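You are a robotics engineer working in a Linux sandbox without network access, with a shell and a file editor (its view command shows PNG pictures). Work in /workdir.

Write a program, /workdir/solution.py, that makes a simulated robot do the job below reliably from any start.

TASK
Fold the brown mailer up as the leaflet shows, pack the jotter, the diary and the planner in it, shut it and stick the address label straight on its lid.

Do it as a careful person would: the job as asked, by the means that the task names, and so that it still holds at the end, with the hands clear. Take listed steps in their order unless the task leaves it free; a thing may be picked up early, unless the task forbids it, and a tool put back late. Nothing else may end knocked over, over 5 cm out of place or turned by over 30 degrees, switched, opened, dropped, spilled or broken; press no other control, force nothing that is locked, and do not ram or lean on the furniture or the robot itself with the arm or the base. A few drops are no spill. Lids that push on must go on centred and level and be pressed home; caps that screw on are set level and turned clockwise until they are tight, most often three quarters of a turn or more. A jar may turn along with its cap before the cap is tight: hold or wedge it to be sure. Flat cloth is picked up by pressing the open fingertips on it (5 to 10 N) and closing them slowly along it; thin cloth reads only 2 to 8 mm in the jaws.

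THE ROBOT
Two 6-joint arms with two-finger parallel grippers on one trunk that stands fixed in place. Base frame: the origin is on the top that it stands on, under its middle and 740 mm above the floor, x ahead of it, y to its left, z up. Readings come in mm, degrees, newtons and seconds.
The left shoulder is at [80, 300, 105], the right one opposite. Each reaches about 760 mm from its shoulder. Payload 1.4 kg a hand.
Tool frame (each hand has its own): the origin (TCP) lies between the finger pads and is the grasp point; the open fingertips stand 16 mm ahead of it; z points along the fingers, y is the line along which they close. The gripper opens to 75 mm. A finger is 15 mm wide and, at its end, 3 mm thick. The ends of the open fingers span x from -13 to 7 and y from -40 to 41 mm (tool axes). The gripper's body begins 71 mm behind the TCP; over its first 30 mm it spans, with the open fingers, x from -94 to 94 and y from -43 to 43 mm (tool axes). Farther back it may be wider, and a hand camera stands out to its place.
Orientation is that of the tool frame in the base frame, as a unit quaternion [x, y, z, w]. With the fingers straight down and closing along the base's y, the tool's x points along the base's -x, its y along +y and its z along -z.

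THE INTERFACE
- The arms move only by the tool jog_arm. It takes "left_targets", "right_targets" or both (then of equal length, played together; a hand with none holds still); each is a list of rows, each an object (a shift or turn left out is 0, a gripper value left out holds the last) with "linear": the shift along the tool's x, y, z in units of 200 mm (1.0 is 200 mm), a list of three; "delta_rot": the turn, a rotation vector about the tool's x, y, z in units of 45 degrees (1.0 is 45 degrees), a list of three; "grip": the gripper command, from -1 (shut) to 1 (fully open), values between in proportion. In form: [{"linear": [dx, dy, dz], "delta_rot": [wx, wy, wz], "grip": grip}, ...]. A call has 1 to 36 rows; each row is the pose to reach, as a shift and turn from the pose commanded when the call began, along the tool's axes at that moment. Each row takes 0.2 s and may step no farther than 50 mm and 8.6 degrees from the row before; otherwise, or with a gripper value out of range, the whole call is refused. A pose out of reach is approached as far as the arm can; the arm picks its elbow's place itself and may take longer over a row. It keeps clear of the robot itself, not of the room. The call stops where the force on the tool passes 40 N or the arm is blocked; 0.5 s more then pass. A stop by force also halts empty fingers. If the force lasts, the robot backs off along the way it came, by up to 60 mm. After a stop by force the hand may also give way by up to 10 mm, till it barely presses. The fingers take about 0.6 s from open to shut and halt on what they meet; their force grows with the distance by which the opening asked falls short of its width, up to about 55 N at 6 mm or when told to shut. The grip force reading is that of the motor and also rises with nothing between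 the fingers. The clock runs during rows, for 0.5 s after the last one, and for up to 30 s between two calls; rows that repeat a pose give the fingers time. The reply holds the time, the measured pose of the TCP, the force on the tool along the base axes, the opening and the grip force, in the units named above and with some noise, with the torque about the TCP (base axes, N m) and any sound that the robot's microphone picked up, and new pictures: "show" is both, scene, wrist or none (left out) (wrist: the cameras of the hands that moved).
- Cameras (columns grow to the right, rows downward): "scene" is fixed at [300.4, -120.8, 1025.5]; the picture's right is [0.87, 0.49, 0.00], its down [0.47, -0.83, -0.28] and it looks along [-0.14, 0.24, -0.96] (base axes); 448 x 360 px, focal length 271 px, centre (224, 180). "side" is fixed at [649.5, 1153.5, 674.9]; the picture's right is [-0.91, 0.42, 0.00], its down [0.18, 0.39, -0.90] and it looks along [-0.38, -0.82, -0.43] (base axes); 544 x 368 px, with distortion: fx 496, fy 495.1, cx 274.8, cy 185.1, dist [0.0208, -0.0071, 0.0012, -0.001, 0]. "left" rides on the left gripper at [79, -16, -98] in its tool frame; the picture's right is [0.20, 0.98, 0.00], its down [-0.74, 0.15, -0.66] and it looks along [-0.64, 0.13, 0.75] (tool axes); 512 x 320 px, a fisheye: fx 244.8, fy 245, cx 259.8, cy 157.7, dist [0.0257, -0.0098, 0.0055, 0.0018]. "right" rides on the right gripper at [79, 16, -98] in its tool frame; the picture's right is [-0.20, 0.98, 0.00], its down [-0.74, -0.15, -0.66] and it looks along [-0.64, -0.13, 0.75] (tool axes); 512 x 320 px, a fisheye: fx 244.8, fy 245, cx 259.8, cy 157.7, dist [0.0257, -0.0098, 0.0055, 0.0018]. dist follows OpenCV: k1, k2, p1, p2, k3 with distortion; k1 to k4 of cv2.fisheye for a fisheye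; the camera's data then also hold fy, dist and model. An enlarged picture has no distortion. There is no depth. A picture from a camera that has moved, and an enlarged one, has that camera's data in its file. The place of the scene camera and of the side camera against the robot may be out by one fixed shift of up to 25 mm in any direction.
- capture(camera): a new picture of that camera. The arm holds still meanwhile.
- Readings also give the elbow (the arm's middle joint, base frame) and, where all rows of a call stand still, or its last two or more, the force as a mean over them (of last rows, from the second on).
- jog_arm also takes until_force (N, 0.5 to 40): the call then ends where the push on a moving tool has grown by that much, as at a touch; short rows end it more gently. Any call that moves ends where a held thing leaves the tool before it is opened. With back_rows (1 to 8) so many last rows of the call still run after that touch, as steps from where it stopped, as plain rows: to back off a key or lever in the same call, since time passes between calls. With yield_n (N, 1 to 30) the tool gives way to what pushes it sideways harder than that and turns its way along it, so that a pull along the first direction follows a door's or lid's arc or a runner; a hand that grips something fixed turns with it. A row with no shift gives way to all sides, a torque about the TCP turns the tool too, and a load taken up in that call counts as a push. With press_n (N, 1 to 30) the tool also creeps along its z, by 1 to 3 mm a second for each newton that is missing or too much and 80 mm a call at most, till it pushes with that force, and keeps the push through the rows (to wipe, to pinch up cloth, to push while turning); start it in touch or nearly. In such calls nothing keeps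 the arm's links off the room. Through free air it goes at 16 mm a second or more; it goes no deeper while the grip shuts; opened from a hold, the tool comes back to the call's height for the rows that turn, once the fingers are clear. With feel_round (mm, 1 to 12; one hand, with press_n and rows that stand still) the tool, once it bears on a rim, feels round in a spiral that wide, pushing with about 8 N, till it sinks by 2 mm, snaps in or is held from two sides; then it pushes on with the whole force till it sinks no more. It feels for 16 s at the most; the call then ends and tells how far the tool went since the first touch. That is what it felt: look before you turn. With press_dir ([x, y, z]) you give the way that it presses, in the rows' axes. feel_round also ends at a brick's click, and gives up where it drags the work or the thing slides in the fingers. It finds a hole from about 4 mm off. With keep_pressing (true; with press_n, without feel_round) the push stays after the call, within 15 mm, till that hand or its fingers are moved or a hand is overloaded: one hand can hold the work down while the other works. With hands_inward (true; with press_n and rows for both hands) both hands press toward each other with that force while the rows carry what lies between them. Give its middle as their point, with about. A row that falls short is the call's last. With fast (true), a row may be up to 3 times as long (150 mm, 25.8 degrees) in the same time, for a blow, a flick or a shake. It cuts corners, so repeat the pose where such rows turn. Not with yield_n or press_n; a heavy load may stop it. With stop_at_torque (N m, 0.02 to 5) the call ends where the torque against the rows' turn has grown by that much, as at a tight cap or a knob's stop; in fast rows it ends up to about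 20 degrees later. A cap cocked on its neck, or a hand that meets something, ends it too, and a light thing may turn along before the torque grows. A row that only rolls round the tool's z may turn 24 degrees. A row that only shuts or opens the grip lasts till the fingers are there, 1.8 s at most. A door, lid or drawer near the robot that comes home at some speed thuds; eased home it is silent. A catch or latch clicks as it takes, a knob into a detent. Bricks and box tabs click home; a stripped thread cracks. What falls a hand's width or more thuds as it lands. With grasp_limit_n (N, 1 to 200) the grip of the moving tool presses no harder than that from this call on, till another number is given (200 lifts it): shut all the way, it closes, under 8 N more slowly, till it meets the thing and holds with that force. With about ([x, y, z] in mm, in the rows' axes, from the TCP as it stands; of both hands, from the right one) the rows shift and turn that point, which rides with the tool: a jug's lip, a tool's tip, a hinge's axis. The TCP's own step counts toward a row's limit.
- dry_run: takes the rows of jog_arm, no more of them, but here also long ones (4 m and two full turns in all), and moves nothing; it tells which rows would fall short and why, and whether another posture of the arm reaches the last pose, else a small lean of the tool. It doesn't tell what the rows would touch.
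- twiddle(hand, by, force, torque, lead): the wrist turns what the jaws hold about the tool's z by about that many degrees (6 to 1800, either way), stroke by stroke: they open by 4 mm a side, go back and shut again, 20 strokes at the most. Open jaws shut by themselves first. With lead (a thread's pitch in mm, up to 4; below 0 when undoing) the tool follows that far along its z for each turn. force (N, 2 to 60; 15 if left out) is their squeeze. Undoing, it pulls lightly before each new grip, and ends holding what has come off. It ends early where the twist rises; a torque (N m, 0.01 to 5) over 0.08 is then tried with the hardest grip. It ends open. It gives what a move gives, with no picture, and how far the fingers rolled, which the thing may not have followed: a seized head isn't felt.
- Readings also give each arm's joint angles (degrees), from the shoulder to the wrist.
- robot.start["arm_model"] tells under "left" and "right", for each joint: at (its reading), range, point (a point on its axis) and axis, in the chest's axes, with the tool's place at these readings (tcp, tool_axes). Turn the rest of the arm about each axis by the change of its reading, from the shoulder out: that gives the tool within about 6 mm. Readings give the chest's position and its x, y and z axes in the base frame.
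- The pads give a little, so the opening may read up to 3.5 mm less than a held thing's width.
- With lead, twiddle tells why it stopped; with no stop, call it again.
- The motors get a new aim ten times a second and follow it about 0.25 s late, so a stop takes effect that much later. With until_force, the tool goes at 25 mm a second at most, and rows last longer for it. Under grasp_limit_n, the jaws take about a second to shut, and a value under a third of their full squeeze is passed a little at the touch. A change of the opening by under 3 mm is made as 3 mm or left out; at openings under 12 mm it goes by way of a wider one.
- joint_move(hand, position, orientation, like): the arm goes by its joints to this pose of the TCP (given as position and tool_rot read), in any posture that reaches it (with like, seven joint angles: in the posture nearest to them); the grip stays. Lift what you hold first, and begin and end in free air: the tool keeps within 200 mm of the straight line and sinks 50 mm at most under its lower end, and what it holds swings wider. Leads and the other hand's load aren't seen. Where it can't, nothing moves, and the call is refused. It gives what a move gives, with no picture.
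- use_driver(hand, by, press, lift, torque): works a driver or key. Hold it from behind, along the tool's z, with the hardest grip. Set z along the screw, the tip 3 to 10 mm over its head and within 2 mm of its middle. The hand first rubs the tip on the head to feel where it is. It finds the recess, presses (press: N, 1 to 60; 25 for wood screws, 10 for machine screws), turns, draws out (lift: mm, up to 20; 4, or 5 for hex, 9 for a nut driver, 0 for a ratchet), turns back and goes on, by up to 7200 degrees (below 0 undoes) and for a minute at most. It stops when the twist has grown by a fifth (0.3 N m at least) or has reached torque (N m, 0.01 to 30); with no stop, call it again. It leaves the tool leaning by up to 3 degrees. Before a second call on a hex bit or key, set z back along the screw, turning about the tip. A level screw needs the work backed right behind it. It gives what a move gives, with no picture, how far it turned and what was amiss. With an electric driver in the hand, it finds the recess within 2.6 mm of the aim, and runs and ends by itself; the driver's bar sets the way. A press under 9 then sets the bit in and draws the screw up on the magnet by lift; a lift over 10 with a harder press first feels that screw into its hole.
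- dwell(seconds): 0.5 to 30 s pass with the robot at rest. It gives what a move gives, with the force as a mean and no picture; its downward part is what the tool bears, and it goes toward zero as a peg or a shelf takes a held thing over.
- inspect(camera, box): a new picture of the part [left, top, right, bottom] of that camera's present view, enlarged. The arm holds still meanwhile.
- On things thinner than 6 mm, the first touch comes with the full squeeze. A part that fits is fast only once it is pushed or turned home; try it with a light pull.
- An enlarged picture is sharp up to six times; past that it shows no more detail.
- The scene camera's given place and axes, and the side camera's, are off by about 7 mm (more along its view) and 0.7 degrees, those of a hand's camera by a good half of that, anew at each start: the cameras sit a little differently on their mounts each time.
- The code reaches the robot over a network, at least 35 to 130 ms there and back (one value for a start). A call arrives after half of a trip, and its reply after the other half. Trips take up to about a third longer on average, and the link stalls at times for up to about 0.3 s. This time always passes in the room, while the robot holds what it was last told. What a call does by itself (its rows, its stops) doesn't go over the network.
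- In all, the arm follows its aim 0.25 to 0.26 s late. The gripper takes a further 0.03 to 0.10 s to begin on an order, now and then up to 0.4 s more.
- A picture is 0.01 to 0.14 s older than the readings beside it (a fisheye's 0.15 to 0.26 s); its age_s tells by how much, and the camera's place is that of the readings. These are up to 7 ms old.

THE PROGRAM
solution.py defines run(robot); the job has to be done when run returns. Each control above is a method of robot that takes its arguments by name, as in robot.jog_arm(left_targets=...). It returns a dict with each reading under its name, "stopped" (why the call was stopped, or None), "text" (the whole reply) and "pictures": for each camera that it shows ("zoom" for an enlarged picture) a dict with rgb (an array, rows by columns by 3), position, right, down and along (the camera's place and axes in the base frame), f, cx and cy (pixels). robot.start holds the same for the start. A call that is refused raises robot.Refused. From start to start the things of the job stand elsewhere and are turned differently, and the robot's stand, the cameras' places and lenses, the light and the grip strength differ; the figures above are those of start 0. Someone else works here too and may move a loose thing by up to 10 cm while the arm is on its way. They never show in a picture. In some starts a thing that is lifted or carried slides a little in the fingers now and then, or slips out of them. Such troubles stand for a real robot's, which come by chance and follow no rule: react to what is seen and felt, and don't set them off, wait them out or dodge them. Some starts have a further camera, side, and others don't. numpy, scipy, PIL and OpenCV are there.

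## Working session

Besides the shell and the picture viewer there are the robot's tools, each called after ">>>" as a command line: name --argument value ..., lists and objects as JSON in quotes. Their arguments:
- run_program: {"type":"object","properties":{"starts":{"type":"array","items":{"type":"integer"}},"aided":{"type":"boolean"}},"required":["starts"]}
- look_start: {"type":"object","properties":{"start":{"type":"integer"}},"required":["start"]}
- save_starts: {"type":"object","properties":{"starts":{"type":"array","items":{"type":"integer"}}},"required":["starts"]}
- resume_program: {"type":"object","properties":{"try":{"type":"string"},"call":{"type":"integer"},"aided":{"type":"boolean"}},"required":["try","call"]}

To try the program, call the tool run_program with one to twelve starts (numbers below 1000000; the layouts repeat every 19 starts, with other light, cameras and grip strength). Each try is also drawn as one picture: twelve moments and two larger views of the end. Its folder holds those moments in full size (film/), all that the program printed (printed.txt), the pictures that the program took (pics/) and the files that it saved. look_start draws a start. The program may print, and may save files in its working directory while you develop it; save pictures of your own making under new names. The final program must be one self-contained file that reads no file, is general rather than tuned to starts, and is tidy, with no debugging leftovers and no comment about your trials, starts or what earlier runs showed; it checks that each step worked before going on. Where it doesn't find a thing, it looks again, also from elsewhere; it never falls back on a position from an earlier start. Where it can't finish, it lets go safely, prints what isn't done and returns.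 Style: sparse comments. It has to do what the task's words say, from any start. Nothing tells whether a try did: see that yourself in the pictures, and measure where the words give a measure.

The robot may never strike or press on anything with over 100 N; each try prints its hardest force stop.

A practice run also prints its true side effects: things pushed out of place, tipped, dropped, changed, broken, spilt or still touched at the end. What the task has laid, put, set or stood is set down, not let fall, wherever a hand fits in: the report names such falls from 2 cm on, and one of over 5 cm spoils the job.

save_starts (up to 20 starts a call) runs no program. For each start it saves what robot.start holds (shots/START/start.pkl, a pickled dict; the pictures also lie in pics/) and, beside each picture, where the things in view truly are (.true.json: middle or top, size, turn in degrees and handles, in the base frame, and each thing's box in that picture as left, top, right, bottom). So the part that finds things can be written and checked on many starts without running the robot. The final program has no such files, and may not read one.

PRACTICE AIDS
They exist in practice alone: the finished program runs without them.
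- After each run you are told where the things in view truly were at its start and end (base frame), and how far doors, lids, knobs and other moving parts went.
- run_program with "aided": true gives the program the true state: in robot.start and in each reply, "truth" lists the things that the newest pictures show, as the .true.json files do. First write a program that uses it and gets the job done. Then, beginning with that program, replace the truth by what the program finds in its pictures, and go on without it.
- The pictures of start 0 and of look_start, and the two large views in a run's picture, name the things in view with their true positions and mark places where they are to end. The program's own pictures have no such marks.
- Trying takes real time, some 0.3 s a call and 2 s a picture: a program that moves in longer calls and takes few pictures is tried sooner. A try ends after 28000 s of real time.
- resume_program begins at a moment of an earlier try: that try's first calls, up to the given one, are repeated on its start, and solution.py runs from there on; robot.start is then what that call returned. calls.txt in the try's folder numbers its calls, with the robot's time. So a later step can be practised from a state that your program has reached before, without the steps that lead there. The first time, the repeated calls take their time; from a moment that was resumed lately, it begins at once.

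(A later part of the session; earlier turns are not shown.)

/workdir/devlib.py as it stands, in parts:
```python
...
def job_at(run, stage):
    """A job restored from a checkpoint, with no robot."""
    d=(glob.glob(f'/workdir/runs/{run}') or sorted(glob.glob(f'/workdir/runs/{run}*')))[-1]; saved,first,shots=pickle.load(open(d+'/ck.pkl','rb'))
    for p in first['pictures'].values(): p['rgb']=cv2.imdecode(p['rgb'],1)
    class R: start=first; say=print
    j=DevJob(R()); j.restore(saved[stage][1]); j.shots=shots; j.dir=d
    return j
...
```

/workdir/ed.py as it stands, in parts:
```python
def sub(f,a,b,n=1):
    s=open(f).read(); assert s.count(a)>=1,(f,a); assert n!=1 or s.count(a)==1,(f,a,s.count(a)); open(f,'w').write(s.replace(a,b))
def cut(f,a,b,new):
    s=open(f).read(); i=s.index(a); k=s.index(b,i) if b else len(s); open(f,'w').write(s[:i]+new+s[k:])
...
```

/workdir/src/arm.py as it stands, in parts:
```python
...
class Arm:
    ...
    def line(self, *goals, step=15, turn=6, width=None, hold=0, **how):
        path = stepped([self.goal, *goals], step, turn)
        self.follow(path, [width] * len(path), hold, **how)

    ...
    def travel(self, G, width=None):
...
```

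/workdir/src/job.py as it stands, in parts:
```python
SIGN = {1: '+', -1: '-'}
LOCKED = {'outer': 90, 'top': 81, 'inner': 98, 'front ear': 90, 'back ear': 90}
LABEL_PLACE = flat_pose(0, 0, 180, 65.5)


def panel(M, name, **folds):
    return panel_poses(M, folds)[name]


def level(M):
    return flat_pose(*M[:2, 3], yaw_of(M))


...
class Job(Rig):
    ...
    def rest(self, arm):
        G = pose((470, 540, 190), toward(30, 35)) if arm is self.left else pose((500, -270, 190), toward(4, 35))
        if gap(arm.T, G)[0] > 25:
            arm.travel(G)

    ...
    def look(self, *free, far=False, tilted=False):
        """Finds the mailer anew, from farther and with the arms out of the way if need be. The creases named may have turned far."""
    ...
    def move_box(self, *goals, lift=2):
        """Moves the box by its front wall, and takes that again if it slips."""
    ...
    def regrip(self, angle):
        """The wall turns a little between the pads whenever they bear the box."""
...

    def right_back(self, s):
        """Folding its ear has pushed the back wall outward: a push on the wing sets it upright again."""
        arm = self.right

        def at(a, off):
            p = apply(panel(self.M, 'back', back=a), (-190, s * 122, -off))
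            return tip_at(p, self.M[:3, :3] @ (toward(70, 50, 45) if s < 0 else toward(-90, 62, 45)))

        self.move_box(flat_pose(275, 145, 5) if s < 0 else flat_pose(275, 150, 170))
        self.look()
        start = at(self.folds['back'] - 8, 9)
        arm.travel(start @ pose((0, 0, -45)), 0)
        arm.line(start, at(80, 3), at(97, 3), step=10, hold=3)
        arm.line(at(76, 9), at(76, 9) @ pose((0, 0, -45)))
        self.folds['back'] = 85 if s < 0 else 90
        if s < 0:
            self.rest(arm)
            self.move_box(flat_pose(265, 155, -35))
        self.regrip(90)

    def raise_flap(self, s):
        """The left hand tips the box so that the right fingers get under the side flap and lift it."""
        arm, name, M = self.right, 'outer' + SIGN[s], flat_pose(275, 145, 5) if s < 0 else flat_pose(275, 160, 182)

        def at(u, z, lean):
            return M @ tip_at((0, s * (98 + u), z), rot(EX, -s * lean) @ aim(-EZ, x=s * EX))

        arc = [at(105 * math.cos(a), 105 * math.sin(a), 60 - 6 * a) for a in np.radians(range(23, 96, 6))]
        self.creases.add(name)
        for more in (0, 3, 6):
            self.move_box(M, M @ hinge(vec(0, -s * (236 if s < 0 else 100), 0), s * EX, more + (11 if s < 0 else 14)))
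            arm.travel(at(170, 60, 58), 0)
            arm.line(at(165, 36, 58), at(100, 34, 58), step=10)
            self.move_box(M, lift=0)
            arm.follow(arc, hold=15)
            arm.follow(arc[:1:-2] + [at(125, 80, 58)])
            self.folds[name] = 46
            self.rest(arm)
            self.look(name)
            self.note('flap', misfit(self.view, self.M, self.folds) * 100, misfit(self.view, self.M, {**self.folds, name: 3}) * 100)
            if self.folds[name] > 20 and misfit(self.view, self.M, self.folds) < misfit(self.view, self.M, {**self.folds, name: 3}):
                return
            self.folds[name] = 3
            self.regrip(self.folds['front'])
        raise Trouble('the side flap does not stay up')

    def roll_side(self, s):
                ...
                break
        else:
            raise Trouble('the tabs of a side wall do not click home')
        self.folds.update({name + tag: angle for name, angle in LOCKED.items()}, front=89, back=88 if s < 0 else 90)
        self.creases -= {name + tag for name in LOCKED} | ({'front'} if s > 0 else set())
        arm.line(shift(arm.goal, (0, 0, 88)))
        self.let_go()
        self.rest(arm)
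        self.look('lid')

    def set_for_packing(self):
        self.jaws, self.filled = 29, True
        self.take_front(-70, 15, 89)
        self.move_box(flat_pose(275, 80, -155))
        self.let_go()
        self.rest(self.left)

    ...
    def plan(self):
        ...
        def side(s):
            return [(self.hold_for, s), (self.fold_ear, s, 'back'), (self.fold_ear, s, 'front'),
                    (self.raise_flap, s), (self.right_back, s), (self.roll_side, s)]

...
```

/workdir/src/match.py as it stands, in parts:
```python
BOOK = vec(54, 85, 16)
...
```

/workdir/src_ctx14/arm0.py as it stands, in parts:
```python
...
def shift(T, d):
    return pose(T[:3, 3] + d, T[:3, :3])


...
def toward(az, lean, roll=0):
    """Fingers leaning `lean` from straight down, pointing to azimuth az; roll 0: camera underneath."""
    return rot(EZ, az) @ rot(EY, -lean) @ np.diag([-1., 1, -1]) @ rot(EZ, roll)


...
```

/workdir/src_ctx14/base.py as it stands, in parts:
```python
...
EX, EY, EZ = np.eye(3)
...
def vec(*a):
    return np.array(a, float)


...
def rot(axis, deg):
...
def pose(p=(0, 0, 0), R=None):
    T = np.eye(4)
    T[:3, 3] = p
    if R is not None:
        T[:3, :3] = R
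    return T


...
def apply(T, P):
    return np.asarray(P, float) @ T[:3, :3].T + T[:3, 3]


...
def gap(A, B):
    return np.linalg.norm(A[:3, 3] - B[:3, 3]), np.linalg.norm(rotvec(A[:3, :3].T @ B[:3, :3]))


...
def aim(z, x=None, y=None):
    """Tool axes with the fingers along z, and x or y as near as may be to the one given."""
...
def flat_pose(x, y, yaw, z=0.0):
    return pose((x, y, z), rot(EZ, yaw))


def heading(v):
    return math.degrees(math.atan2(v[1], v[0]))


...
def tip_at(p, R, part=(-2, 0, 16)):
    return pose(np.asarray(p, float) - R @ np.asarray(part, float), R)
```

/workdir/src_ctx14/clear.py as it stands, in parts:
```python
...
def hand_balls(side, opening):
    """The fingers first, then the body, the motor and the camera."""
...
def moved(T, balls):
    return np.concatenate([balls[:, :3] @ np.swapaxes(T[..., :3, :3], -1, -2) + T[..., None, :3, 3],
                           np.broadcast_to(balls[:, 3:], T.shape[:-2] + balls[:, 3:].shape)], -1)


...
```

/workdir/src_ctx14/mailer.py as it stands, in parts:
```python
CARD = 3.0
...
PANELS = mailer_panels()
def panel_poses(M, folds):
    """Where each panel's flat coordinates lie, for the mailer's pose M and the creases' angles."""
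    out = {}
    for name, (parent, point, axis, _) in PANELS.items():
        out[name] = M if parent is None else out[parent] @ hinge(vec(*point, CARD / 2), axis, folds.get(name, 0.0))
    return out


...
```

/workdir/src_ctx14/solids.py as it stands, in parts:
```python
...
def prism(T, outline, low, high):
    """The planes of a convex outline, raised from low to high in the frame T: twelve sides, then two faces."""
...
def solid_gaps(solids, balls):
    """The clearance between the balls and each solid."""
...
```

```bash
cd /workdir; for d in runs/08[56]_* runs/08[01]_*; do awk -v d=${d#runs/} 'BEGIN{printf "%s ", d} /#### stage/{s=$4; k=0} {if(match($0,/look.* is .*\|/)){ t=substr($0,RSTART,RLENGTH); w=""; if(match(t,/ b=-?[0-9]+/)) w=w substr(t,RSTART+3,RLENGTH-3); if(match(t,/ l=-?[0-9]+/)) w=w"/"substr(t,RSTART+3,RLENGTH-3); if(s>=11&&s<=16) printf " %s:%s", s, w}} (s==15)&&/^\[[0-9]+\] r /{k++; if(k==2){match($0,/e \[[^]]*\] [0-9]+ F \[[^]]*\]/); printf " %s", substr($0,RSTART+1,RLENGTH-1)}} END{print ""}' $d/log.txt; done | sed 's/, /,/g' | cut -c1-200
```

```text
085_start104  11:88/-4 12:89/-5 13:89 14:90/-4 15:90/-4  [-1,0,1] 0 F [0,0,0] 15:91/-4 16:91/-4 16:90/-4
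085_start107  11:88/-3 12:90/-3 13:89 14:89/-2 15:89/-2  [4,0,1] 1 F [2,0,1] 15:91/-3 16:91/-3 16:91/-4
085_start118  11:88/-2 12:89/-2 13:89 14:90/-3 15:90/-3  [6,-1,0] 1 F [3,0,0] 15:91/-2 16:91/-2 16:91/-2
085_start125  11:88 12:89 13:90 14:89 15:89  [-1,0,0] 0 F [2,0,1] 15:91 16:91 16:89
085_start126  11:88/-3 12:89/-3 13:89 14:89/-3 15:89/-3  [3,-1,0] 2 F [3,-1,1] 15:91/-3 16:91/-3 16:91/-4
085_start128  11:88/-3 12:89/-3 13:89 14:89/-3 15:89/-3  [4,-1,-1] 1 F [2,0,0] 15:91/-3 16:91/-3 16:91/-3
085_start131  11:88/-5 12:89/-5 13:89 14:89/-6 15:89/-6  [4,-2,-2] 1 F [4,0,0] 15:91/-5 16:91/-5 16:91/-5
085_start135  11:88 12:89/-2 13:89 14:89/-3 15:89/-3  [-1,0,-1] 0 F [0,0,-1] 15:91/-2 16:91/-2 16:90/-3
085_start57  11:88 12:90 13:90 14:90 15:90  [5,2,-1] 2 F [3,1,0] 15:91 16:91 16:90/-3
085_start61  11:88/-3 12:89/-2 13:89 14:89/-3 15:89/-3  [4,-2,-1] 1 F [2,0,0] 15:91/-2 16:91/-3 16:91/-4
085_start63  11:88 12:89 13:89 14:90 15:90  [4,-1,0] 1 F [3,-1,2] 15:91 16:91 16:89
085_start72  11:88/-5 12:90/-5 13:89 14:89/-4 15:89/-4  [3,0,1] 1 F [3,1,1] 15:91/-4 16:91/-4 16:91/-4
086_start140  11:88/-5 12:89/-5 13:89 14:89/-4 15:89/-4  [0,0,0] 0 F [-2,-1,-1] 15:91/-5 16:91/-5 16:91/-5
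086_start141  11:88/-3 12:89/-2 13:89 14:89/-2 15:89/-2  [5,-1,1] 1 F [3,-1,0] 15:91/-2 16:91/-2 16:91/-2
086_start142  11:88/-5 12:89/-5 13:89 14:89/-5 15:89/-5  [4,0,0] 1 F [3,-1,0] 15:91/-4 16:91/-4 16:91/-5
086_start143  11:88/-4 12:89/-4 13:89 14:89/-4 15:89/-4  [4,-3,-2] 1 F [4,0,1] 15:91/-4 16:91/-4 16:91/-4
086_start144  11:88/-3 12:90/-3 13:90 14:90/-3 15:90/-3  [1,1,1] 0 F [-1,0,-1] 15:90/-4 16:90/-4 16:90/-4
086_start146  11:88 12:89 13:89 14:88 15:88  [2,-1,0] 1 F [2,0,0] 15:90 16:90 16:89/-3
086_start148  11:88/-4 12:89/-4 13:89 14:89/-5 15:89/-5  [-1,0,0] 0 F [2,-1,1] 15:91/-4 16:91/-4 16:91/-4
086_start149  11:88/-3 12:89/-3 13:89 14:90/-3 15:90/-3  [2,-2,1] 1 F [3,0,1] 15:91/-3 16:91/-3 16:90/-4
086_start151  11:88/-6 12:90/-6 13:90 14:90/-6 15:90/-6  [4,-1,-2] 1 F [2,-1,1] 15:91/-5 16:91/-5 16:91/-6
086_start153  11:88/-4 12:89/-4 13:89 14:89/-3 15:89/-3  [5,-1,0] 1 F [3,0,1] 15:91/-3 16:91/-3 16:91/-4
086_start155  11:88/-4 12:89/-5 13:89 14:89/-5 15:89/-5  [0,0,-1] 0 F [3,-1,1] 15:91/-4 16:91/-4 16:91/-4
086_start57  11:88/-3 12:90/-3 13:89 14:89/-2 15:89/-3  [0,0,0] 0 F [1,0,-1] 15:91/-2 16:91/-3 16:91/-3
080_start19  11:86 11:88 13:88 14:90  [-1,-2,2] 1 F [-2,1,0] 15:90 16:90 16:91
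080_start20  11:86/-4 11:88/-4 13:88/-4 14:90/-4  [0,0,0] 0 F [2,-1,0] 15:90 16:90/-5 16:91/-4
080_start22  11:85/-4 11:88/-4 13:88/-4 14:89/-4  [-2,1,2] 0 F [0,-1,-1] 15:89 16:89/-5 16:91/-4
080_start23  11:85 11:88 13:88 14:89  [0,0,-1] 0 F [0,0,1] 15:89 16:89 16:91
080_start25  11:86 11:88 13:88 14:89  [-2,2,0] 1 F [-1,-2,1] 15:89 16:89 16:91
080_start26  11:85/-5 11:88/-5 13:88/-6 14:90/-6  [0,-1,-1] 0 F [-1,-1,0] 15:90 16:90/-6 16:91/-5
080_start27  11:86/-3 11:88/-4 13:88/-4 14:89/-3  [-1,-1,0] 0 F [1,0,1] 15:89 16:89/-4 16:91/-3
080_start29  11:83/-3 11:79/-4 11:79/-4 11:79/-4 11:79/-4
080_start30  11:86 11:88 13:88 14:90  [-1,0,0] 0 F [-1,-1,1] 15:89 16:89 16:91
080_start31  11:86/-4 11:88/-4 13:88/-5 14:89/-5  [0,0,1] 0 F [-2,-1,1] 15:89 16:89/-5 16:91/-5
080_start33  11:85/-6 11:88/-6 13:88/-6 14:90/-6  [0,0,0] 0 F [-2,1,0] 15:90 16:89/-7 16:91/-6
080_start37  11:85/-7 11:88/-7 13:88/-7 14:90/-8  [1,1,1] 0 F [-2,0,1] 15:90 16:90/-7 16:91/-7
081_start38  11:88 12:89 13:89 14:89 15:89/-2  [1,1,1] 0 F [-2,-1,-1] 15:91 16:91 16:91
081_start40  11:88 12:89 13:89 14:90 15:90  [3,-1,1] 1 F [3,0,0] 15:91 16:91 16:89
081_start41  11:88/-4 12:90/-4 13:89 14:89 15:89/-4  [3,0,0] 1 F [2,0,0] 15:91/-3 16:91/-3 16:89/-5
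081_start43  11:88/-5 12:89/-5 13:89 14:89 15:89/-5  [4,1,-2] 1 F [3,0,0] 15:91/-4 16:91/-4 16:91/-4
081_start45  11:88/-4 12:89/-4 13:89 14:89 15:89/-5  [5,-1,2] 1 F [4,-1,0] 15:91/-4 16:91/-4 16:91/-4
081_start46  11:88/-5 12:89/-5 13:89 14:89 15:89/-5  [4,-2,0] 1 F [3,0,0] 15:91/-5 16:91/-5 16:91/-6
081_start47 
081_start48  11:88/-4 12:89/-5 13:89 14:89 15:89/-5  [4,0,1] 1 F [2,-1,-1] 15:91/-4 16:91/-4 16:91/-4
081_start50  11:88/-6 12:89/-7 13:89 14:89 15:89/-6  [5,-1,1] 1 F [3,0,1] 15:91/-6 16:91/-6 16:91/-6
081_start51  11:88/-4 12:90/-4 13:89 14:90 15:89/-4  [5,0,2] 1 F [3,-1,0] 15:91/-3 16:91/-3 16:91/-4
081_start52  11:88/-8 12:89/-8 13:89 14:90 15:89/-8  [4,-2,1] 1 F [3,0,1] 15:91/-7 16:91/-7 16:91/-7
081_start56  11:88/-8 12:89/-8 13:89 14:90 15:90/-8  [0,0,0] 0 F [4,1,1] 15:91/-7 16:91/-7 16:91/-7
```

```bash
cd /workdir; cat src/mailer.py src/solids.py; cat devlib.py | head -80
```

```text
CARD = 3.0
BROWN = vec(0.16, 0.22)


def mirrored(half):
    return half + [(x, -y) for x, y in half[::-1]]


def mailer_panels():
    """Each panel: its parent, its crease (a point, and the axis that folds it in) and its outline on the flat blank."""
    notch = [(124 - 11 * math.cos(a), 11 * math.sin(a)) for a in np.radians([15, 45, 70, 90])]
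    round_end = [(-275 - 22 * math.sin(a), 60.3 + 22 * math.cos(a)) for a in np.radians([90, 68, 45, 22, 0])]
    wing = [(-126.5, 87.5), (-128, 96), (-132, 105), (-139, 114.5), (-149, 124), (-162, 134.5), (-176, 143),
            (-212, 143), (-232, 87.5)]
    ear = [(62, 95), (122, 95), (119.5, 125), (105.5, 149.5), (65.5, 149.5), (62, 146)]
    inner = [(56.2, 169.8), (53.3, 233), (42, 233), (41, 235.7), (22, 235.7), (21, 233)]
    inner += [(-x, y) for x, y in inner[::-1]]
    panels = {
        'base': (None, None, None, mirrored([(-59, 98), (59, 98)])),
        'front': ('base', (59, 0), -EY, mirrored(notch + [(124, 95), (59, 95)])),
        'back': ('base', (-59, 0), EY, mirrored([(-124, 95), (-59, 95)])),
        'lid': ('back', (-124, 0), EY, mirrored([(-239, 87.5), (-124, 87.5)])),
        'tuck': ('lid', (-239, 0), EY, mirrored(round_end + [(-239, 82.3)])),
    }
    for s, tag in ((1, '+'), (-1, '-')):
        for name, parent, y, outline in (
                ('front ear', 'front', 95, ear),
                ('back ear', 'back', 95, [(-x, y) for x, y in ear]),
                ('wing', 'lid', 87.5, wing),
                ('outer', 'base', 98, [(-60.5, 98), (60.5, 98), (60.5, 163.3), (-60.5, 163.3)]),
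                ('top', 'outer' + tag, 163.3, [(-56.5, 163.3), (56.5, 163.3), (56.5, 169.8), (-56.5, 169.8)]),
                ('inner', 'top' + tag, 169.8, inner)):
            panels[name + tag] = (parent, (0, s * y), s * EX, [(u, s * v) for u, v in outline])
    return panels


PANELS = mailer_panels()


def panel_poses(M, folds):
    """Where each panel's flat coordinates lie, for the mailer's pose M and the creases' angles."""
    out = {}
    for name, (parent, point, axis, _) in PANELS.items():
        out[name] = M if parent is None else out[parent] @ hinge(vec(*point, CARD / 2), axis, folds.get(name, 0.0))
    return out


def inside(outline, P):
    """Which of the points lie within the outline."""
    hit = np.zeros(P.shape[:-1], bool)
    for (x0, y0), (x1, y1) in zip(outline, outline[1:] + outline[:1]):
        if y0 != y1:
            hit ^= ((y0 > P[..., 1]) != (y1 > P[..., 1])) & (P[..., 0] < x0 + (P[..., 1] - y0) * (x1 - x0) / (y1 - y0))
    return hit


def rim(name, spacing):
    """Points along a panel's outline, with outward normals."""
    outline = np.array(PANELS[name][3], float)
    after = np.roll(outline, -1, 0)
    turn = np.sign(np.sum(outline[:, 0] * after[:, 1] - outline[:, 1] * after[:, 0]))
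    points, normals = [], []
    for a, b in zip(outline, after):
        length = np.linalg.norm(b - a)
        n = max(1, round(length / spacing))
        for t in (np.arange(n) + 0.5) / n:
            points.append([*(a + t * (b - a)), 0])
            normals.append(turn * vec(b[1] - a[1], a[0] - b[0], 0) / length)
    return np.array(points), np.array(normals)


def cut_edges(name):
    """The part of a panel's rim that is cut, not creased."""
    points, normals = rim(name, 5)
    cut = np.ones(len(points), bool)
    for other, (parent, _, axis, outline) in PANELS.items():
        if name == parent or other == PANELS[name][0]:
            cut &= ~inside(outline, points + normals)
    return points, normals, cut


RIMS = {name: cut_edges(name) for name in PANELS}
CORNERS = {name: np.array([(*p, CARD / 2) for p in stepped_outline]) for name, stepped_outline in
           ((name, [a + t * (b - a) for a, b in zip(np.array(p[3], float), np.roll(p[3], -1, 0))
                    for t in np.arange(0, 1, 1 / math.ceil(np.linalg.norm(b - a) / 30))]) for name, p in PANELS.items())}


def crease_frame(M, folds, name):
    """On the crease: x leads from the parent out into the unfolded panel, y is the way it folds, z runs along."""
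    parent, point, axis, _ = PANELS[name]
    return panel_poses(M, folds)[parent] @ pose((*point, CARD / 2), np.column_stack([np.cross(EZ, axis), EZ, axis]))
def hand_balls(side, opening):
    """The hand as balls (x, y, z, radius) in tool axes."""
    finger = np.array([(-2, 2, 10, 7), (-6, 3, -3, 10), (-8, 5, -20, 13), (-28, 6, -24, 12), (-10, 10, -42, 16),
                       (-38, 10, -44, 16), (-66, 11, -52, 14)], float) + (0, opening / 2, 0, 0)
    half, s = max(31, opening / 2 + 17), -1 if side == 'left' else 1
    body = [(x, y, -72, 18) for x in (-78, -44, -10) for y in np.linspace(-half, half, 4)]
    rest = [(-44, 0, -100, 33), (-44, 0, -135, 34), (-44, 0, -166, 36),
            (15, 5 * s, -116, 10), (50, 11 * s, -112, 10), (86, 17 * s, -105, 19)]
    return np.vstack([finger, finger * (1, -1, 1, 1), body, rest])


def moved(T, balls):
    centres = balls[:, :3] @ np.swapaxes(T[..., :3, :3], -1, -2) + T[..., None, :3, 3]
    return np.concatenate([centres, np.broadcast_to(balls[:, 3:], centres.shape[:-1] + (1,))], -1)


def link_balls(kin, q):
    """The arm as sixteen balls; the last is the motor that stands out from the wrist."""
    p, t = kin.skeleton(q), np.linspace(0, 1, 8)[:, None]
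    across = np.cross(EZ, p[..., :1, :] - kin.foot) / kin.shoulder.real
    centres = [p[..., i, None, :] + u * (p[..., i + 1, None, :] - p[..., i, None, :]) for i, u in ((0, t[2:]), (1, t[1:]), (2, t[3::4]))]
    centres = np.concatenate(centres + [p[..., 3:, :] + 0.65 * np.cross(p[..., 3:, :] - p[..., 2:3, :], across)], -2)
    return np.concatenate([centres, np.full(centres.shape[:-1] + (1,), 40.0)], -1)


def ball_gap(a, b):
    a, b = a[..., :, None, :], b[..., None, :, :]
    d = np.linalg.norm(a[..., :3] - b[..., :3], axis=-1) - a[..., 3] - b[..., 3]
    return d.min((-1, -2))


def prism(T, outline, low, high):
    """The planes of a convex outline, raised from low to high in the frame T: twelve sides, then two faces."""
    hull = cv2.convexHull(np.array(outline, np.float32))[:, 0].astype(float)
    hull, sides = np.resize(hull, (12, 2)), np.resize(np.roll(hull, -1, 0) - hull, (12, 2))
    flat = sides[:, ::-1] * (1, -1) / np.linalg.norm(sides, axis=1)[:, None]
    normals = np.vstack([np.c_[flat, np.zeros(12)], EZ, -EZ]) @ T[:3, :3].T
    return np.c_[normals, np.r_[(flat * hull).sum(1), high, -low] + normals @ T[:3, 3]]


def block(T, x, y, low, high):
    return prism(T, [(x[0], y[0]), (x[1], y[0]), (x[1], y[1]), (x[0], y[1])], low, high)


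def post(p, r, high):
    return prism(pose((*p[:2], 0)), [(r * math.cos(a), r * math.sin(a)) for a in np.arange(8) * math.pi / 4], 0, high)


def solid_gaps(solids, balls):
    """The clearance between the balls and each solid."""
    planes = np.asarray(solids, np.float32).transpose(1, 0, 2)
    points = balls[..., :3].astype(np.float32)
    d = [points @ p[:, :3].T - p[:, 3] for p in planes]
    side, face = np.maximum.reduce(d[:12]), np.maximum(d[12], d[13])
    depth = np.hypot(np.maximum(side, 0), np.maximum(face, 0)) + np.minimum(np.maximum(side, face), 0)
    return (depth - balls[..., 3:]).min(-2)
import json,pickle,glob,sys,os
from PIL import Image
for _f in ("base","kin","model","solids","mailer","camera","fit","match","arm","eyes","job","dev","dev2"): exec(open(f'/workdir/src/{_f}.py').read())
def load(f):
    f=f[:-4] if f.endswith('.png') else f
    c=json.load(open(f+'.json')); c['rgb']=np.array(Image.open(f+'.png').convert('RGB')); return View(c)
def save(im,f='v/a.png'): Image.fromarray(im).save(f)
def tile(ims,cols):
    h=max(i.shape[0] for i in ims); w=max(i.shape[1] for i in ims)
    out=np.zeros((h*((len(ims)+cols-1)//cols),w*cols,3),'u1')
    for k,i in enumerate(ims): out[k//cols*h:k//cols*h+i.shape[0],k%cols*w:k%cols*w+i.shape[1]]=i if i.ndim==3 else i[...,None]
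    return out
def truth0(i):
    T={}
    for f in glob.glob(f'/workdir/shots/{i}/pics/*.true.json'):
        for t in json.load(open(f))['things']: T.setdefault(t['name'],t)
    return T
def true_M(i):
    T=truth0(i); c=np.array(T['brown mailer']['centre'][:2]); return pose((*c,0),rot(EZ,T['brown mailer']['yaw']-90))
np.set_printoptions(precision=1,suppress=True,linewidth=200)
def overlay(v,C,M,folds,edges=None,k=1):
    im=(v.rgb*(0.6+0.4*v.clear[...,None])).astype('u1'); im=cv2.resize(im,None,fx=k,fy=k,interpolation=cv2.INTER_CUBIC)
    for n,T in panel_poses(M,folds).items():
        cv2.polylines(im,[np.round(((np.clip(v.project(apply(T,CORNERS[n]),C),-2e3,2e3)+.5)*k-.5)*16).astype('i4')],True,(0,255,255),1,cv2.LINE_AA,4)
    if edges is not None:
        for a,b in (edges.found+.5)*k: cv2.circle(im,(int(a),int(b)),1,(255,0,0),-1)
    return im
def job_at(run, stage):
    """A job restored from a checkpoint, with no robot."""
    d=(glob.glob(f'/workdir/runs/{run}') or sorted(glob.glob(f'/workdir/runs/{run}*')))[-1]; saved,first,shots=pickle.load(open(d+'/ck.pkl','rb'))
    for p in first['pictures'].values(): p['rgb']=cv2.imdecode(p['rgb'],1)
    class R: start=first; say=print
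    j=DevJob(R()); j.restore(saved[stage][1]); j.shots=shots; j.dir=d
    return j
def why(j, arm, G, opening=None, skip=()):
    """margin, and the nearest things"""
    q,m=arm.solve(G); b=arm.balls(q,opening); S=j.solids()
    names=['pole','polefoot','rear','tall','table','low','feeder']+list(j.books)+list(PANELS)
    g=dict(zip(names,solid_gaps(S,b))); g['own']=ball_gap(b[:-16],j.columns[arm.side]); g['other']=ball_gap(b,arm.other.balls())
    return round(float(m)), [(k,round(float(v))) for k,v in sorted(g.items(),key=lambda t:t[1]) if k not in skip][:4]

def part(b): return ['tip','fin','fin','wedge','fin2','wedge','wedge'][b%7] if b<14 else 'body%d'%((b-14)//4) if b<26 else ['m1','m2','m3','stalk','stalk','cam'][b-26] if b<32 else 'up' if b<38 else 'fore' if b<45 else ['link3','wrist','swing'][b-45]
def pairs(a,b,n=4):
    d=np.linalg.norm(a[:,None,:3]-b[None,:,:3],axis=-1)-a[:,None,3]-b[None,:,3]; out={}
    for k in np.argsort(d.ravel())[:200]:
        i,j=np.unravel_index(k,d.shape); out.setdefault((part(i),part(j)),round(d[i,j]))
    return list(out.items())[:n]
def read_balls(j,arm,r):
    arm.read(r); return np.vstack([moved(arm.shown,hand_balls(arm.side,arm.opening)),link_balls(arm.kin,arm.q)])
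def pics(run,kind='zoom'):
    """log index -> picture file"""
    d=sorted(glob.glob(f'/workdir/runs/{run}'))[-1]; saved,_,shots=pickle.load(open(d+'/ck.pkl','rb')); L=pickle.load(open(d+'/log.pkl','rb')); off=saved[min(saved)][0]
    fs=sorted([f for f in glob.glob(d+'/pics/*.png') if not os.path.basename(f).startswith('000')],key=lambda z:int(os.path.basename(z).split('_')[0]))
    calls=[i for i,l in enumerate(L) if l[0] in('inspect','capture')]
    return {i+off:f for i,f in zip(calls,fs[len(fs)-len(calls):])}
def near(P,n): return P[min(P,key=lambda k:(abs(k-n),k))]
def img(f): return np.array(Image.open(f).convert('RGB'))
# builds the list of looks with truth: lookset(runs) -> dicts with view
def lookset(*runs):
    out=[]
    for run in runs:
      for d in sorted(glob.glob(f'/workdir/runs/{run}*')):
        if not os.path.exists(d+'/ck.pkl'): continue
        saved,_,shots=pickle.load(open(d+'/ck.pkl','rb')); L=pickle.load(open(d+'/log.pkl','rb'))
        off=saved[min(saved)][0]
        zs=[(z,json.load(open(z[:-4]+'.json'))) for z in sorted(glob.glob(d+'/pics/*zoom.png'),key=lambda z:int(os.path.basename(z).split('_')[0]))]
        calls=[i for i,l in enumerate(L) if l[0]=='inspect']; zs=zs[len(zs)-len(calls):]
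        for s in shots:
            i=s['n']-off-1
            if i not in calls: continue
            z,c=zs[calls.index(i)]
            if abs(c['cx']-L[i][2]['pictures']['zoom']['cx'])>.2: print('mismatch',d,s['n']); continue
            out.append({**s,'file':z,'run':os.path.basename(d)})
    return out
def view_of(s):
    c=json.load(open(s['file'][:-4]+'.json')); c['rgb']=np.array(Image.open(s['file']).convert('RGB')); v=View(c,s['grey']); v.T=s['T']
    v.clear=np.unpackbits(s['clear'])[:v.card.size].reshape(v.card.shape).astype('f4'); return v
```

```bash
cd /workdir; cp -r src src_ctx15; cat > e1.py <<'E'
from devlib import *
j=job_at('086_start146',16); arm=j.right; M=level(j.M); print(j.folds)
for s in (1,-1):
  def at(u, z, lean, width, pitch=(19,30), x=6):
    R = rot(EX, -s * lean) @ rot(EY, np.interp(lean, (15, 58), pitch)) @ aim(-EZ, x=EX)
    return M @ tip_at((x, s * (98 + u), z), R, (-2, -s * np.sign(R[1, 1]) * width / 2, 16))
  def rolled(phi):
    c, n = math.cos(math.radians(phi)), math.sin(math.radians(phi))
    inner = vec(-6.5 * phi / 180, 66.8) + np.interp(phi, (40, 150), (30, 44)) * vec(-n, c) + 1.5 * vec(c, n)
    span = inner - vec(1.5, np.interp(phi, (45, 90, 135, 180), (45, 42, 33, 22.8)))
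    width = float(np.linalg.norm(span))
    return at(*inner, min(58, heading(span * (-1, 1))), width), width
  path=[(at(105 * math.cos(a), 105 * math.sin(a), 58 - 5 * a, 0),0) for a in np.radians(range(35, 96, 12))]+[(at(-9, 104 - w / 8, 50 + w / 8, w),w) for w in (10,30,52)]+[rolled(p) for p in range(20,181,20)]
  path+=[(shift(path[-1][0],(0,0,z)),20) for z in (-18,30,70)]
  for back,lid,wing in ((89,-3,0),(91,0,0),(90,0,14)):
    P=panel_poses(M,{**j.folds,'back':back,'lid':lid,'wing'+SIGN[s]:wing})
    for n in ('wing'+SIGN[s],'lid'):
      S=[prism(P[n],PANELS[n][3],0,CARD)]
      print(s,back,lid,wing,n[:4],[int(solid_gaps(S,moved(G,hand_balls('right',w)))[0]) for G,w in path])
E
python3 e1.py
```

```text
{'front': 90, 'front ear+': np.float64(97.78956753895119), 'front ear-': 90, 'back': 90, 'lid': np.float64(-1.5493371179060187), 'back ear+': np.float64(97.0), 'back ear-': 90, 'outer-': 90, 'top-': 81, 'inner-': 98, 'outer+': np.float64(46.70723482675846)}
1 89 -3 0 wing [89, 76, 66, 57, 42, 35, 35, 35, 37, 37, 35, 30, 21, 14, 8, 8, 8, 7, 6, 9, 19]
1 89 -3 0 lid [113, 102, 89, 77, 67, 61, 62, 63, 63, 62, 59, 51, 32, 16, 10, 8, 7, 7, 6, 9, 17]
1 91 0 0 wing [85, 71, 60, 49, 33, 26, 25, 25, 27, 28, 26, 20, 11, 5, 0, 0, 0, 0, 0, 0, 11]
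1 91 0 0 lid [112, 100, 86, 73, 62, 54, 54, 56, 57, 57, 53, 44, 24, 5, 0, 0, 0, 0, 0, 0, 7]
1 90 0 14 wing [79, 64, 52, 40, 27, 16, 15, 16, 19, 20, 15, 10, 0, -5, -9, -7, -4, -7, -7, -7, 8]
1 90 0 14 lid [112, 101, 87, 74, 64, 56, 56, 58, 59, 59, 55, 46, 26, 8, 2, 2, 2, 2, 2, 2, 9]
-1 89 -3 0 wing [89, 76, 66, 57, 42, 35, 35, 35, 37, 37, 35, 30, 21, 14, 8, 8, 8, 7, 6, 9, 19]
-1 89 -3 0 lid [113, 102, 89, 77, 67, 61, 62, 63, 63, 62, 59, 51, 32, 16, 10, 8, 7, 7, 6, 9, 17]
-1 91 0 0 wing [85, 71, 60, 49, 33, 26, 25, 25, 27, 28, 26, 20, 11, 5, 0, 0, 0, 0, 0, 0, 11]
-1 91 0 0 lid [112, 100, 86, 73, 62, 54, 54, 56, 57, 57, 53, 44, 24, 5, 0, 0, 0, 0, 0, 0, 7]
-1 90 0 14 wing [79, 64, 52, 40, 27, 16, 15, 16, 19, 20, 15, 10, 0, -5, -9, -7, -4, -7, -7, -7, 8]
-1 90 0 14 lid [112, 101, 87, 74, 64, 56, 56, 58, 59, 59, 55, 46, 26, 8, 2, 2, 2, 2, 2, 2, 9]
```

```bash
cd /workdir; awk '/#### stage 26/,/#### stage 28/' runs/086_start57/log.txt | cut -c1-230; cat ed.py
```

```text
[469] #### stage 26 turn_box 23:26:54
[470] l 1344.0 [331, 172, 210] e [1, 2, 0] 0 F [1, 0, 1] o 46.3 
[472] # label 0.91856813 (2,0,0) -1 t0,0
[473] # look 474 was (289,151,0) 25 t0,0 is (289,151,0) 25 t-0,-0 f=89 fe+=90 fe-=90 b=91 l=91 o-=90 t-=83 o+=89 t+=82 i+=97 tk=88 w+=103 w-=103 | m11 err (-0,-1,-0) -0 t0,0 
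[473] # turn 33 13.4 -64.5
[474] l 1346.1 [330, 171, 210] e [0, 1, 0] 0 F [2, 0, 0] o 0.0 
[475] l 1349.2 [331, 258, 107] e [0, 0, 1] 0 F [-2, -1, 0] o 0.0 
[476] l 1356.0 [199, 201, 62] e [0, 1, 1] 0 F [0, 1, -1] o 0.0 
[477] l 1357.7 [206, 212, 111] e [0, -1, 0] 0 F [0, 0, -2] o 0.0 
[478] # look 479 was (238,103,0) 60 t0,0 is (239,104,0) 63 t0,0 f=90 fe+=90 b=91 l=91 be+=90 o+=90 t+=82 i+=97 tk=88 w+=103 | m5 err (0,0,-0) -0 t-0,-0 
[478] # turn 0 20.0 20.0
[478] #### stage 27 fetch_label 23:27:05
[478] # pinch 85 43
[479] l 1359.1 [206, 211, 112] e [-1, -1, 1] 0 F [0, 0, -1] o 35.0 
[480] l 1365.3 [79, 489, 152] e [1, 1, 0] 1 F [2, 0, 1] o 35.0 
[481] # label close 0.6235547 (4,0,0) 6 t0,0
[482] l 1367.4 [76, 463, 112] e [0, -1, -1] 0 F [-1, 1, 2] o 35.0 
[483] l 1369.3 [78, 487, 81] e [0, 0, -1] 1 F [1, -2, 2] o 35.0 
[484] ! 1370.3 [79, 488, 85] e [1, 1, 3] 1 F [2, -2, 3] o 0.0 {'stopped': 'stopped in row 1 (left hand): the force on the tool passed its limit at 47 N (the readings'}
[485] l 1371.2 [79, 489, 85] e [0, 0, 0] 0 F [2, -1, 4] o 0.0 
[486] l 1373.0 [77, 485, 98] e [-2, -3, -4] 1 F [1, 0, -1] o 0.0 
[487] l 1375.9 [99, 487, 148] e [0, 0, -3] 1 F [-1, 0, -2] o 0.0 
[488] # look 489 was (239,104,0) 63 t0,0 is (239,104,0) 63 t0,-0 f=89 fe+=90 b=91 l=92 be-=90 o+=90 t+=82 i+=97 w+=103 | m5 err (-0,-0,-0) -0 t-0,0 
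[489] l 1384.0 [289, 214, 127] e [88, 125, 12] 32 F [-1, 3, -2] o 0.0 
[490] l 1388.5 [202, 89, 114] e [1, 0, -1] 1 F [2, 0, -2] o 0.0 
[491] # in place 5.9080787 6.08623 0.2
[492] l 1390.0 [201, 88, 116] e [-1, -1, 0] 0 F [0, -1, 0] o 0.0 
[493] # held label 0.5969968 (-2,1,0) 7 t0,0
[493] #### stage 28 lay_label 23:27:23
def sub(f,a,b,n=1):
    s=open(f).read(); assert s.count(a)>=1,(f,a); assert n!=1 or s.count(a)==1,(f,a,s.count(a)); open(f,'w').write(s.replace(a,b))
def cut(f,a,b,new):
    s=open(f).read(); i=s.index(a); k=s.index(b,i) if b else len(s); open(f,'w').write(s[:i]+new+s[k:])
A,J,F,Y,D,X='src/arm.py','src/job.py','src/fit.py','src/eyes.py','src/dev2.py','src/match.py'
```

```bash
cd /workdir; for d in runs/08[56]_*; do awk -v d=${d#runs/} 'BEGIN{printf "%s ", d} /# label [0-9]/{printf "err %s %s ", $5,$6} /# pinch/{printf "p %s %s ",$4,$5} /label close/{printf "close %s %s", $6,$7; k=1; next} k&&/^\[[0-9]+\] [l!] /{k++; if(k==4||k==5){match($0,/e \[[^]]*\] [0-9]+ F \[[^]]*\]/); printf " |%s", substr($0,RSTART+1,RLENGTH-1)}; if(k>5)k=0} /held label/{printf " held %s %s",$6,$7} /# stuck/{printf " stuck %s %s",$5,$6} END{print ""}' $d/log.txt; done | sed 's/, /,/g' | cut -c1-200
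```

```text
085_start104 err (1,-1,0) -2 p 90 10 close (12,4,0) 3 | [0,0,-1] 0 F [-2,2,1] | [-1,0,1] 1 F [2,0,2] held (2,-0,0) 2 stuck (2,0,0) 1
085_start107 err (1,0,0) 0 p 90 52 close (8,3,0) -2 | [0,1,0] 0 F [0,-2,0] | [4,3,5] 1 F [-1,-4,8] held (-9,-6,0) 9 stuck (3,2,0) -2
085_start118 err (2,-0,0) -1 p 90 37 close (12,6,0) 3 | [1,2,6] 2 F [0,-6,7] | [0,1,0] 1 F [-1,0,-2] held (-6,0,0) 5 stuck (3,1,0) -2
085_start125 err (0,-1,0) -0 p 90 10 close (3,3,0) 6 | [-1,-1,0] 0 F [1,-1,-2] | [-1,0,2] 1 F [-1,1,1] held (-3,-2,0) 1 stuck (-1,-1,0) 1
085_start126 err (1,1,0) 0 p 90 52 close (12,1,0) -6 | [1,-1,-1] 0 F [-1,2,-2] | [0,0,0] 0 F [1,-1,0] held (-8,-7,0) 11 stuck (2,4,0) -1
085_start128 err (-2,-1,0) -1 p 85 31 close (8,5,0) 6 | [-1,1,3] 2 F [1,-3,1] | [0,1,0] 1 F [-3,1,-2] held (-1,1,0) 5 stuck (3,1,0) -3
085_start131 err (2,-1,0) -0 p 90 10 close (4,0,0) 1 | [0,1,1] 0 F [0,-1,0] | [0,0,0] 0 F [1,-1,-2] held (-1,-0,0) 1 stuck (-1,0,0) 1
085_start135 err (-1,-1,0) -0 p 90 16 close (8,5,0) 0 | [-1,1,3] 2 F [0,0,1] | [0,1,0] 1 F [2,0,-3] held (-6,-2,0) 1 stuck (-4,1,0) 1
085_start57 
085_start61 err (1,0,0) -2 p 90 34 close (8,-1,0) 4 | [-1,2,4] 1 F [0,-2,4] | [0,1,1] 1 F [0,1,0] held (0,0,0) 4 stuck (2,1,0) -1
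085_start63 err (3,-1,0) -2 p 90 10 close (8,-1,0) 1 | [0,0,1] 0 F [1,0,-1] | [0,0,2] 1 F [0,1,1] held (-2,-2,0) 2 stuck (-0,-2,0) 1
085_start72 err (2,-0,0) -1 p 90 10 close (12,4,0) 1 | [0,0,0] 1 F [0,-3,1] | [0,0,0] 0 F [0,1,-1] held (-3,1,0) 2 stuck (-3,2,0) 1
086_start140 err (0,1,0) -0 p 90 25 close (12,-2,0) -1 | [-1,1,1] 1 F [1,-5,2] | [-1,1,1] 0 F [0,0,0] held (-2,-2,0) 1 stuck (-1,-2,0) 0
086_start141 err (1,-1,0) 0 p 85 37 close (8,4,0) 2 | [0,0,0] 0 F [-3,1,0] | [-1,2,4] 1 F [1,0,2] held (-1,-2,0) 4 stuck (1,-1,0) -1
086_start142 err (1,-1,0) -1 p 90 10 close (8,2,0) 1 | [-1,0,0] 0 F [1,1,-1] | [0,0,0] 0 F [-1,1,0] held (1,-0,0) 2 stuck (1,0,0) 1
086_start143 err (2,-1,0) -1 p 90 10 close (4,4,0) 0 | [0,1,0] 1 F [1,0,0] | [0,1,0] 1 F [2,1,-2] held (-1,-0,0) 1 stuck (-1,1,0) -1
086_start144 err (-1,-0,0) -1 p 90 10 close (8,5,0) 6 | [0,0,2] 1 F [1,0,1] | [0,0,-1] 0 F [0,0,-1] held (-1,1,0) 2 stuck (-2,1,0) 1
086_start146 
086_start148 err (1,-0,0) 0 p 90 10 close (12,2,0) 3 | [0,0,0] 0 F [0,0,2] | [0,0,1] 0 F [0,-2,0] held (-3,-2,0) 1 stuck (-2,-3,0) -1
086_start149 err (-1,-1,0) 0 p 90 10 close (12,12,0) 10 | [0,0,4] 2 F [1,-3,1] | [-2,1,0] 1 F [1,0,-1] held (-3,0,0) 2 stuck (0,1,0) 1
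086_start151 err (2,-1,0) 0 p 85 31 close (3,-3,0) 6 | [0,0,-1] 0 F [3,-1,1] | [0,1,-1] 0 F [-1,1,-2] held (-4,-4,0) 1 stuck (-3,-4,0) 3
086_start153 err (3,-2,0) -0 p 90 19 close (8,5,0) 1 | [-1,0,-2] 0 F [3,-2,0] | [0,0,0] 0 F [1,0,-1] held (-9,-1,0) 2 stuck (-5,-0,0) 1
086_start155 err (-1,-1,0) -0 p 90 19 close (4,5,0) 6 | [1,1,2] 1 F [2,-1,0] | [1,0,0] 0 F [-1,-1,-1] held (-4,0,0) 1 stuck (-3,-1,0) 1
086_start57 err (2,0,0) -1 p 85 43 close (4,0,0) 6 | [1,1,3] 1 F [2,-2,3] | [0,0,0] 0 F [2,-1,4] held (-2,1,0) 7 stuck (3,2,0) -3
```

```bash
cd /workdir; cat > e1.py <<'E'
from ed import *
cut(J,"    def right_back(self, s):","    def raise_flap(self, s):",'''    def right_back(self):
        """Folding its first ear has pushed the back wall outward: a push on the wing sets it upright again."""
        arm = self.right

        def at(a, off):
            return tip_at(apply(panel(self.M, 'back', back=a), (-190, -122, -off)), self.M[:3, :3] @ toward(70, 50, 45))

        self.move_box(flat_pose(275, 145, 5))
        self.look()
        start = at(self.folds['back'] - 8, 9)
        arm.travel(start @ pose((0, 0, -45)), 0)
        arm.line(start, at(80, 3), at(97, 3), step=10, hold=3)
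        arm.line(at(76, 9), at(76, 9) @ pose((0, 0, -45)))
        self.folds['back'] = 85
        self.rest(arm)

    def set_for_roll(self, s):
        if s < 0:
            self.right_back()
        self.move_box(flat_pose(265, 155, -35) if s < 0 else flat_pose(275, 150, 170))
        self.regrip(90)

''')
sub(J,"(self.right_back, s)","(self.set_for_roll, s)")
sub(J,"self.move_box(flat_pose(275, 80, -155))","self.move_box(PACKING_PLACE)")
sub(J,"LABEL_PLACE = flat_pose(0, 0, 180, 65.5)\n","PACKING_PLACE = flat_pose(275, 80, -155)\nLABEL_PLACE = flat_pose(0, 0, 180, 65.5)\n")
sub(J,'''            self.look('lid')
            return level(self.M) @ flat_pose(3, 0, 0, CARD + BOOK[2] * layer + 1)
''','''            self.look('lid')
            if np.any(gap(self.M, PACKING_PLACE) > vec(25, 15)):
                self.set_for_packing()
                self.look('lid')
            return level(self.M) @ flat_pose(3, 0, 0, CARD + BOOK[2] * layer + 1)
''')
E
python3 e1.py; python3 mk.py 086_start146 15 21; cat mk.py
```

```text
try 086_start146 call 246
"""mk.py [end] | mk.py run begin [end] : dev build"""
import sys,pickle,base64,glob,py_compile
a=[x for x in sys.argv[1:] if not x.endswith('.py')]; extra=''.join('\n\n'+open(x).read() for x in sys.argv[1:] if x.endswith('.py'))
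head='RESUME=FIRST=None; OFFSET=BEGIN=0; END=%d\n'%(int(a[0]) if len(a)==1 else 99)
if len(a)>=2:
    d=(glob.glob(f'runs/{a[0]}') or sorted(glob.glob(f'runs/{a[0]}*')))[-1]; saved,first,_=pickle.load(open(d+'/ck.pkl','rb')); n,state=saved[int(a[1])]
    head=f'RESUME={base64.b64encode(state)!r}\nFIRST={base64.b64encode(pickle.dumps(first))!r}\nOFFSET={n}; BEGIN={a[1]}; END={a[2] if len(a)>2 else 99}\n'
    print('try',d[5:],'call',n)
open('solution.py','w').write(head+'\n\n'.join(open(f'src/{f}.py').read() for f in 'base kin solids mailer camera fit match arm eyes job dev dev2'.split())+extra)
py_compile.compile('solution.py',doraise=True)
```

>>> resume_program --try "086_start146" --call 246 --aided true

```text
start 146: the program ran to its end; ended at 882 s after 85 calls; force stops 0; side effects: none; picture: runs/087_start146/film.png
truly, at the start (base frame, mm): brown mailer middle [225.0, 146.0, 2.0], turned 63.0 degrees; jotter middle [309.0, -163.0, 8.0], turned 114.0 degrees; brown mailer inside top [222.0, 148.0, 3.0], turned 63.0 degrees; diary middle [193.0, -162.0, 8.0], turned 112.0 degrees; planner middle [48.0, -132.0, 8.0], turned 107.0 degrees; address label middle [215.0, 479.0, 75.0], turned 105.0 degrees; brown mailer right inner wall middle [316.0, 327.0, 2.0], turned to 0.0 degrees (shut 90.0, open 0.0); brown mailer right front ear middle [360.0, 214.0, 2.0], turned to -0.0 degrees (shut 90.0, open 0.0); brown mailer right wall top middle [300.0, 295.0, 2.0], turned to 0.0 degrees (shut 90.0, open 0.0); brown mailer right outer wall middle [284.0, 263.0, 2.0], turned to -0.0 degrees (shut 90.0, open 0.0); spare roller middle [258.0, -350.0, 17.0], turned 90.0 degrees; brown mailer right back ear middle [199.0, 295.0, 2.0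], turned to 0.0 degrees (shut 90.0, open 0.0); brown mailer front wall middle [307.0, 105.0, 2.0], turned to 0.0 degrees (shut 90.0, open 0.0); nylon spacer middle [198.0, -500.0, 122.0], turned 90.0 degrees; rubber roller middle [198.0, -500.0, 145.0], turned 90.0 degrees; worn roller middle [198.0, -500.0, 99.0], turned 90.0 degrees
truly, at the end (base frame, mm): brown mailer middle [274.0, 82.0, 2.0], turned -70.0 degrees; jotter middle [271.0, 80.0, 11.0], turned -156.0 degrees; brown mailer inside top [277.0, 83.0, 3.0], turned -70.0 degrees; diary middle [272.0, 79.0, 26.0], turned -160.0 degrees; planner middle [272.0, 71.0, 42.0], turned -161.0 degrees; address label middle [215.0, 479.0, 75.0], turned 105.0 degrees; spare roller middle [258.0, -350.0, 17.0], turned 90.0 degrees; brown mailer right lid wing middle [368.0, -2.0, 125.0], turned to 10.6 degrees (shut 90.0, open 0.0); label feeder middle [174.0, 469.0, 38.0], turned 105.0 degrees; brown mailer right wall top middle [306.0, -8.0, 67.0], turned to 81.5 degrees (shut 90.0, open 0.0); brown mailer right back ear middle [337.0, 4.0, 33.0], turned to 89.5 degrees (shut 90.0, open 0.0); brown mailer right outer wall middle [307.0, -11.0, 34.0], turned to 89.6 degrees (shut 90.0, open 0.0); brown mailer right inner wall middle [305.0, -4.0, 36.0], turned to 97.8 degrees (shut 90.0, open 0.0); spindle nut middle [198.0, -500.0, 191.0], turned 90.0 degrees; bronze bush middle [198.0, -500.0, 178.0], turned 90.0 degrees; steel collar middle [198.0, -500.0, 167.0], turned 90.0 degrees
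truly, parts that move: brown mailer right inner wall turns from 90 (shut) to 0 (open) degrees: 0 at the start, 0 to 108.6 on the way, 97.8 at the end; brown mailer right front ear turns from 90 (shut) to 0 (open) degrees: -0 at the start, -29.2 to 167.2 on the way, 89.5 at the end; brown mailer right wall top turns from 90 (shut) to 0 (open) degrees: 0 at the start, 0 to 81.6 on the way, 81.5 at the end; brown mailer right outer wall turns from 90 (shut) to 0 (open) degrees: -0 at the start, -0 to 90.6 on the way, 89.6 at the end; brown mailer right back ear turns from 90 (shut) to 0 (open) degrees: 0 at the start, -13.8 to 164.8 on the way, 89.5 at the end; brown mailer front wall turns from 90 (shut) to 0 (open) degrees: 0 at the start, 0 to 148.7 on the way, 89.2 at the end; brown mailer back wall turns from 90 (shut) to 0 (open) degrees: -0 at the start, -1.1 to 148.2 on the way, 89 at the end; brown mailer right lid wing turns from 90 (shut) to 0 (open) degrees: 0 at the start, 0 to 30.7 on the way, 10.6 at the end
```

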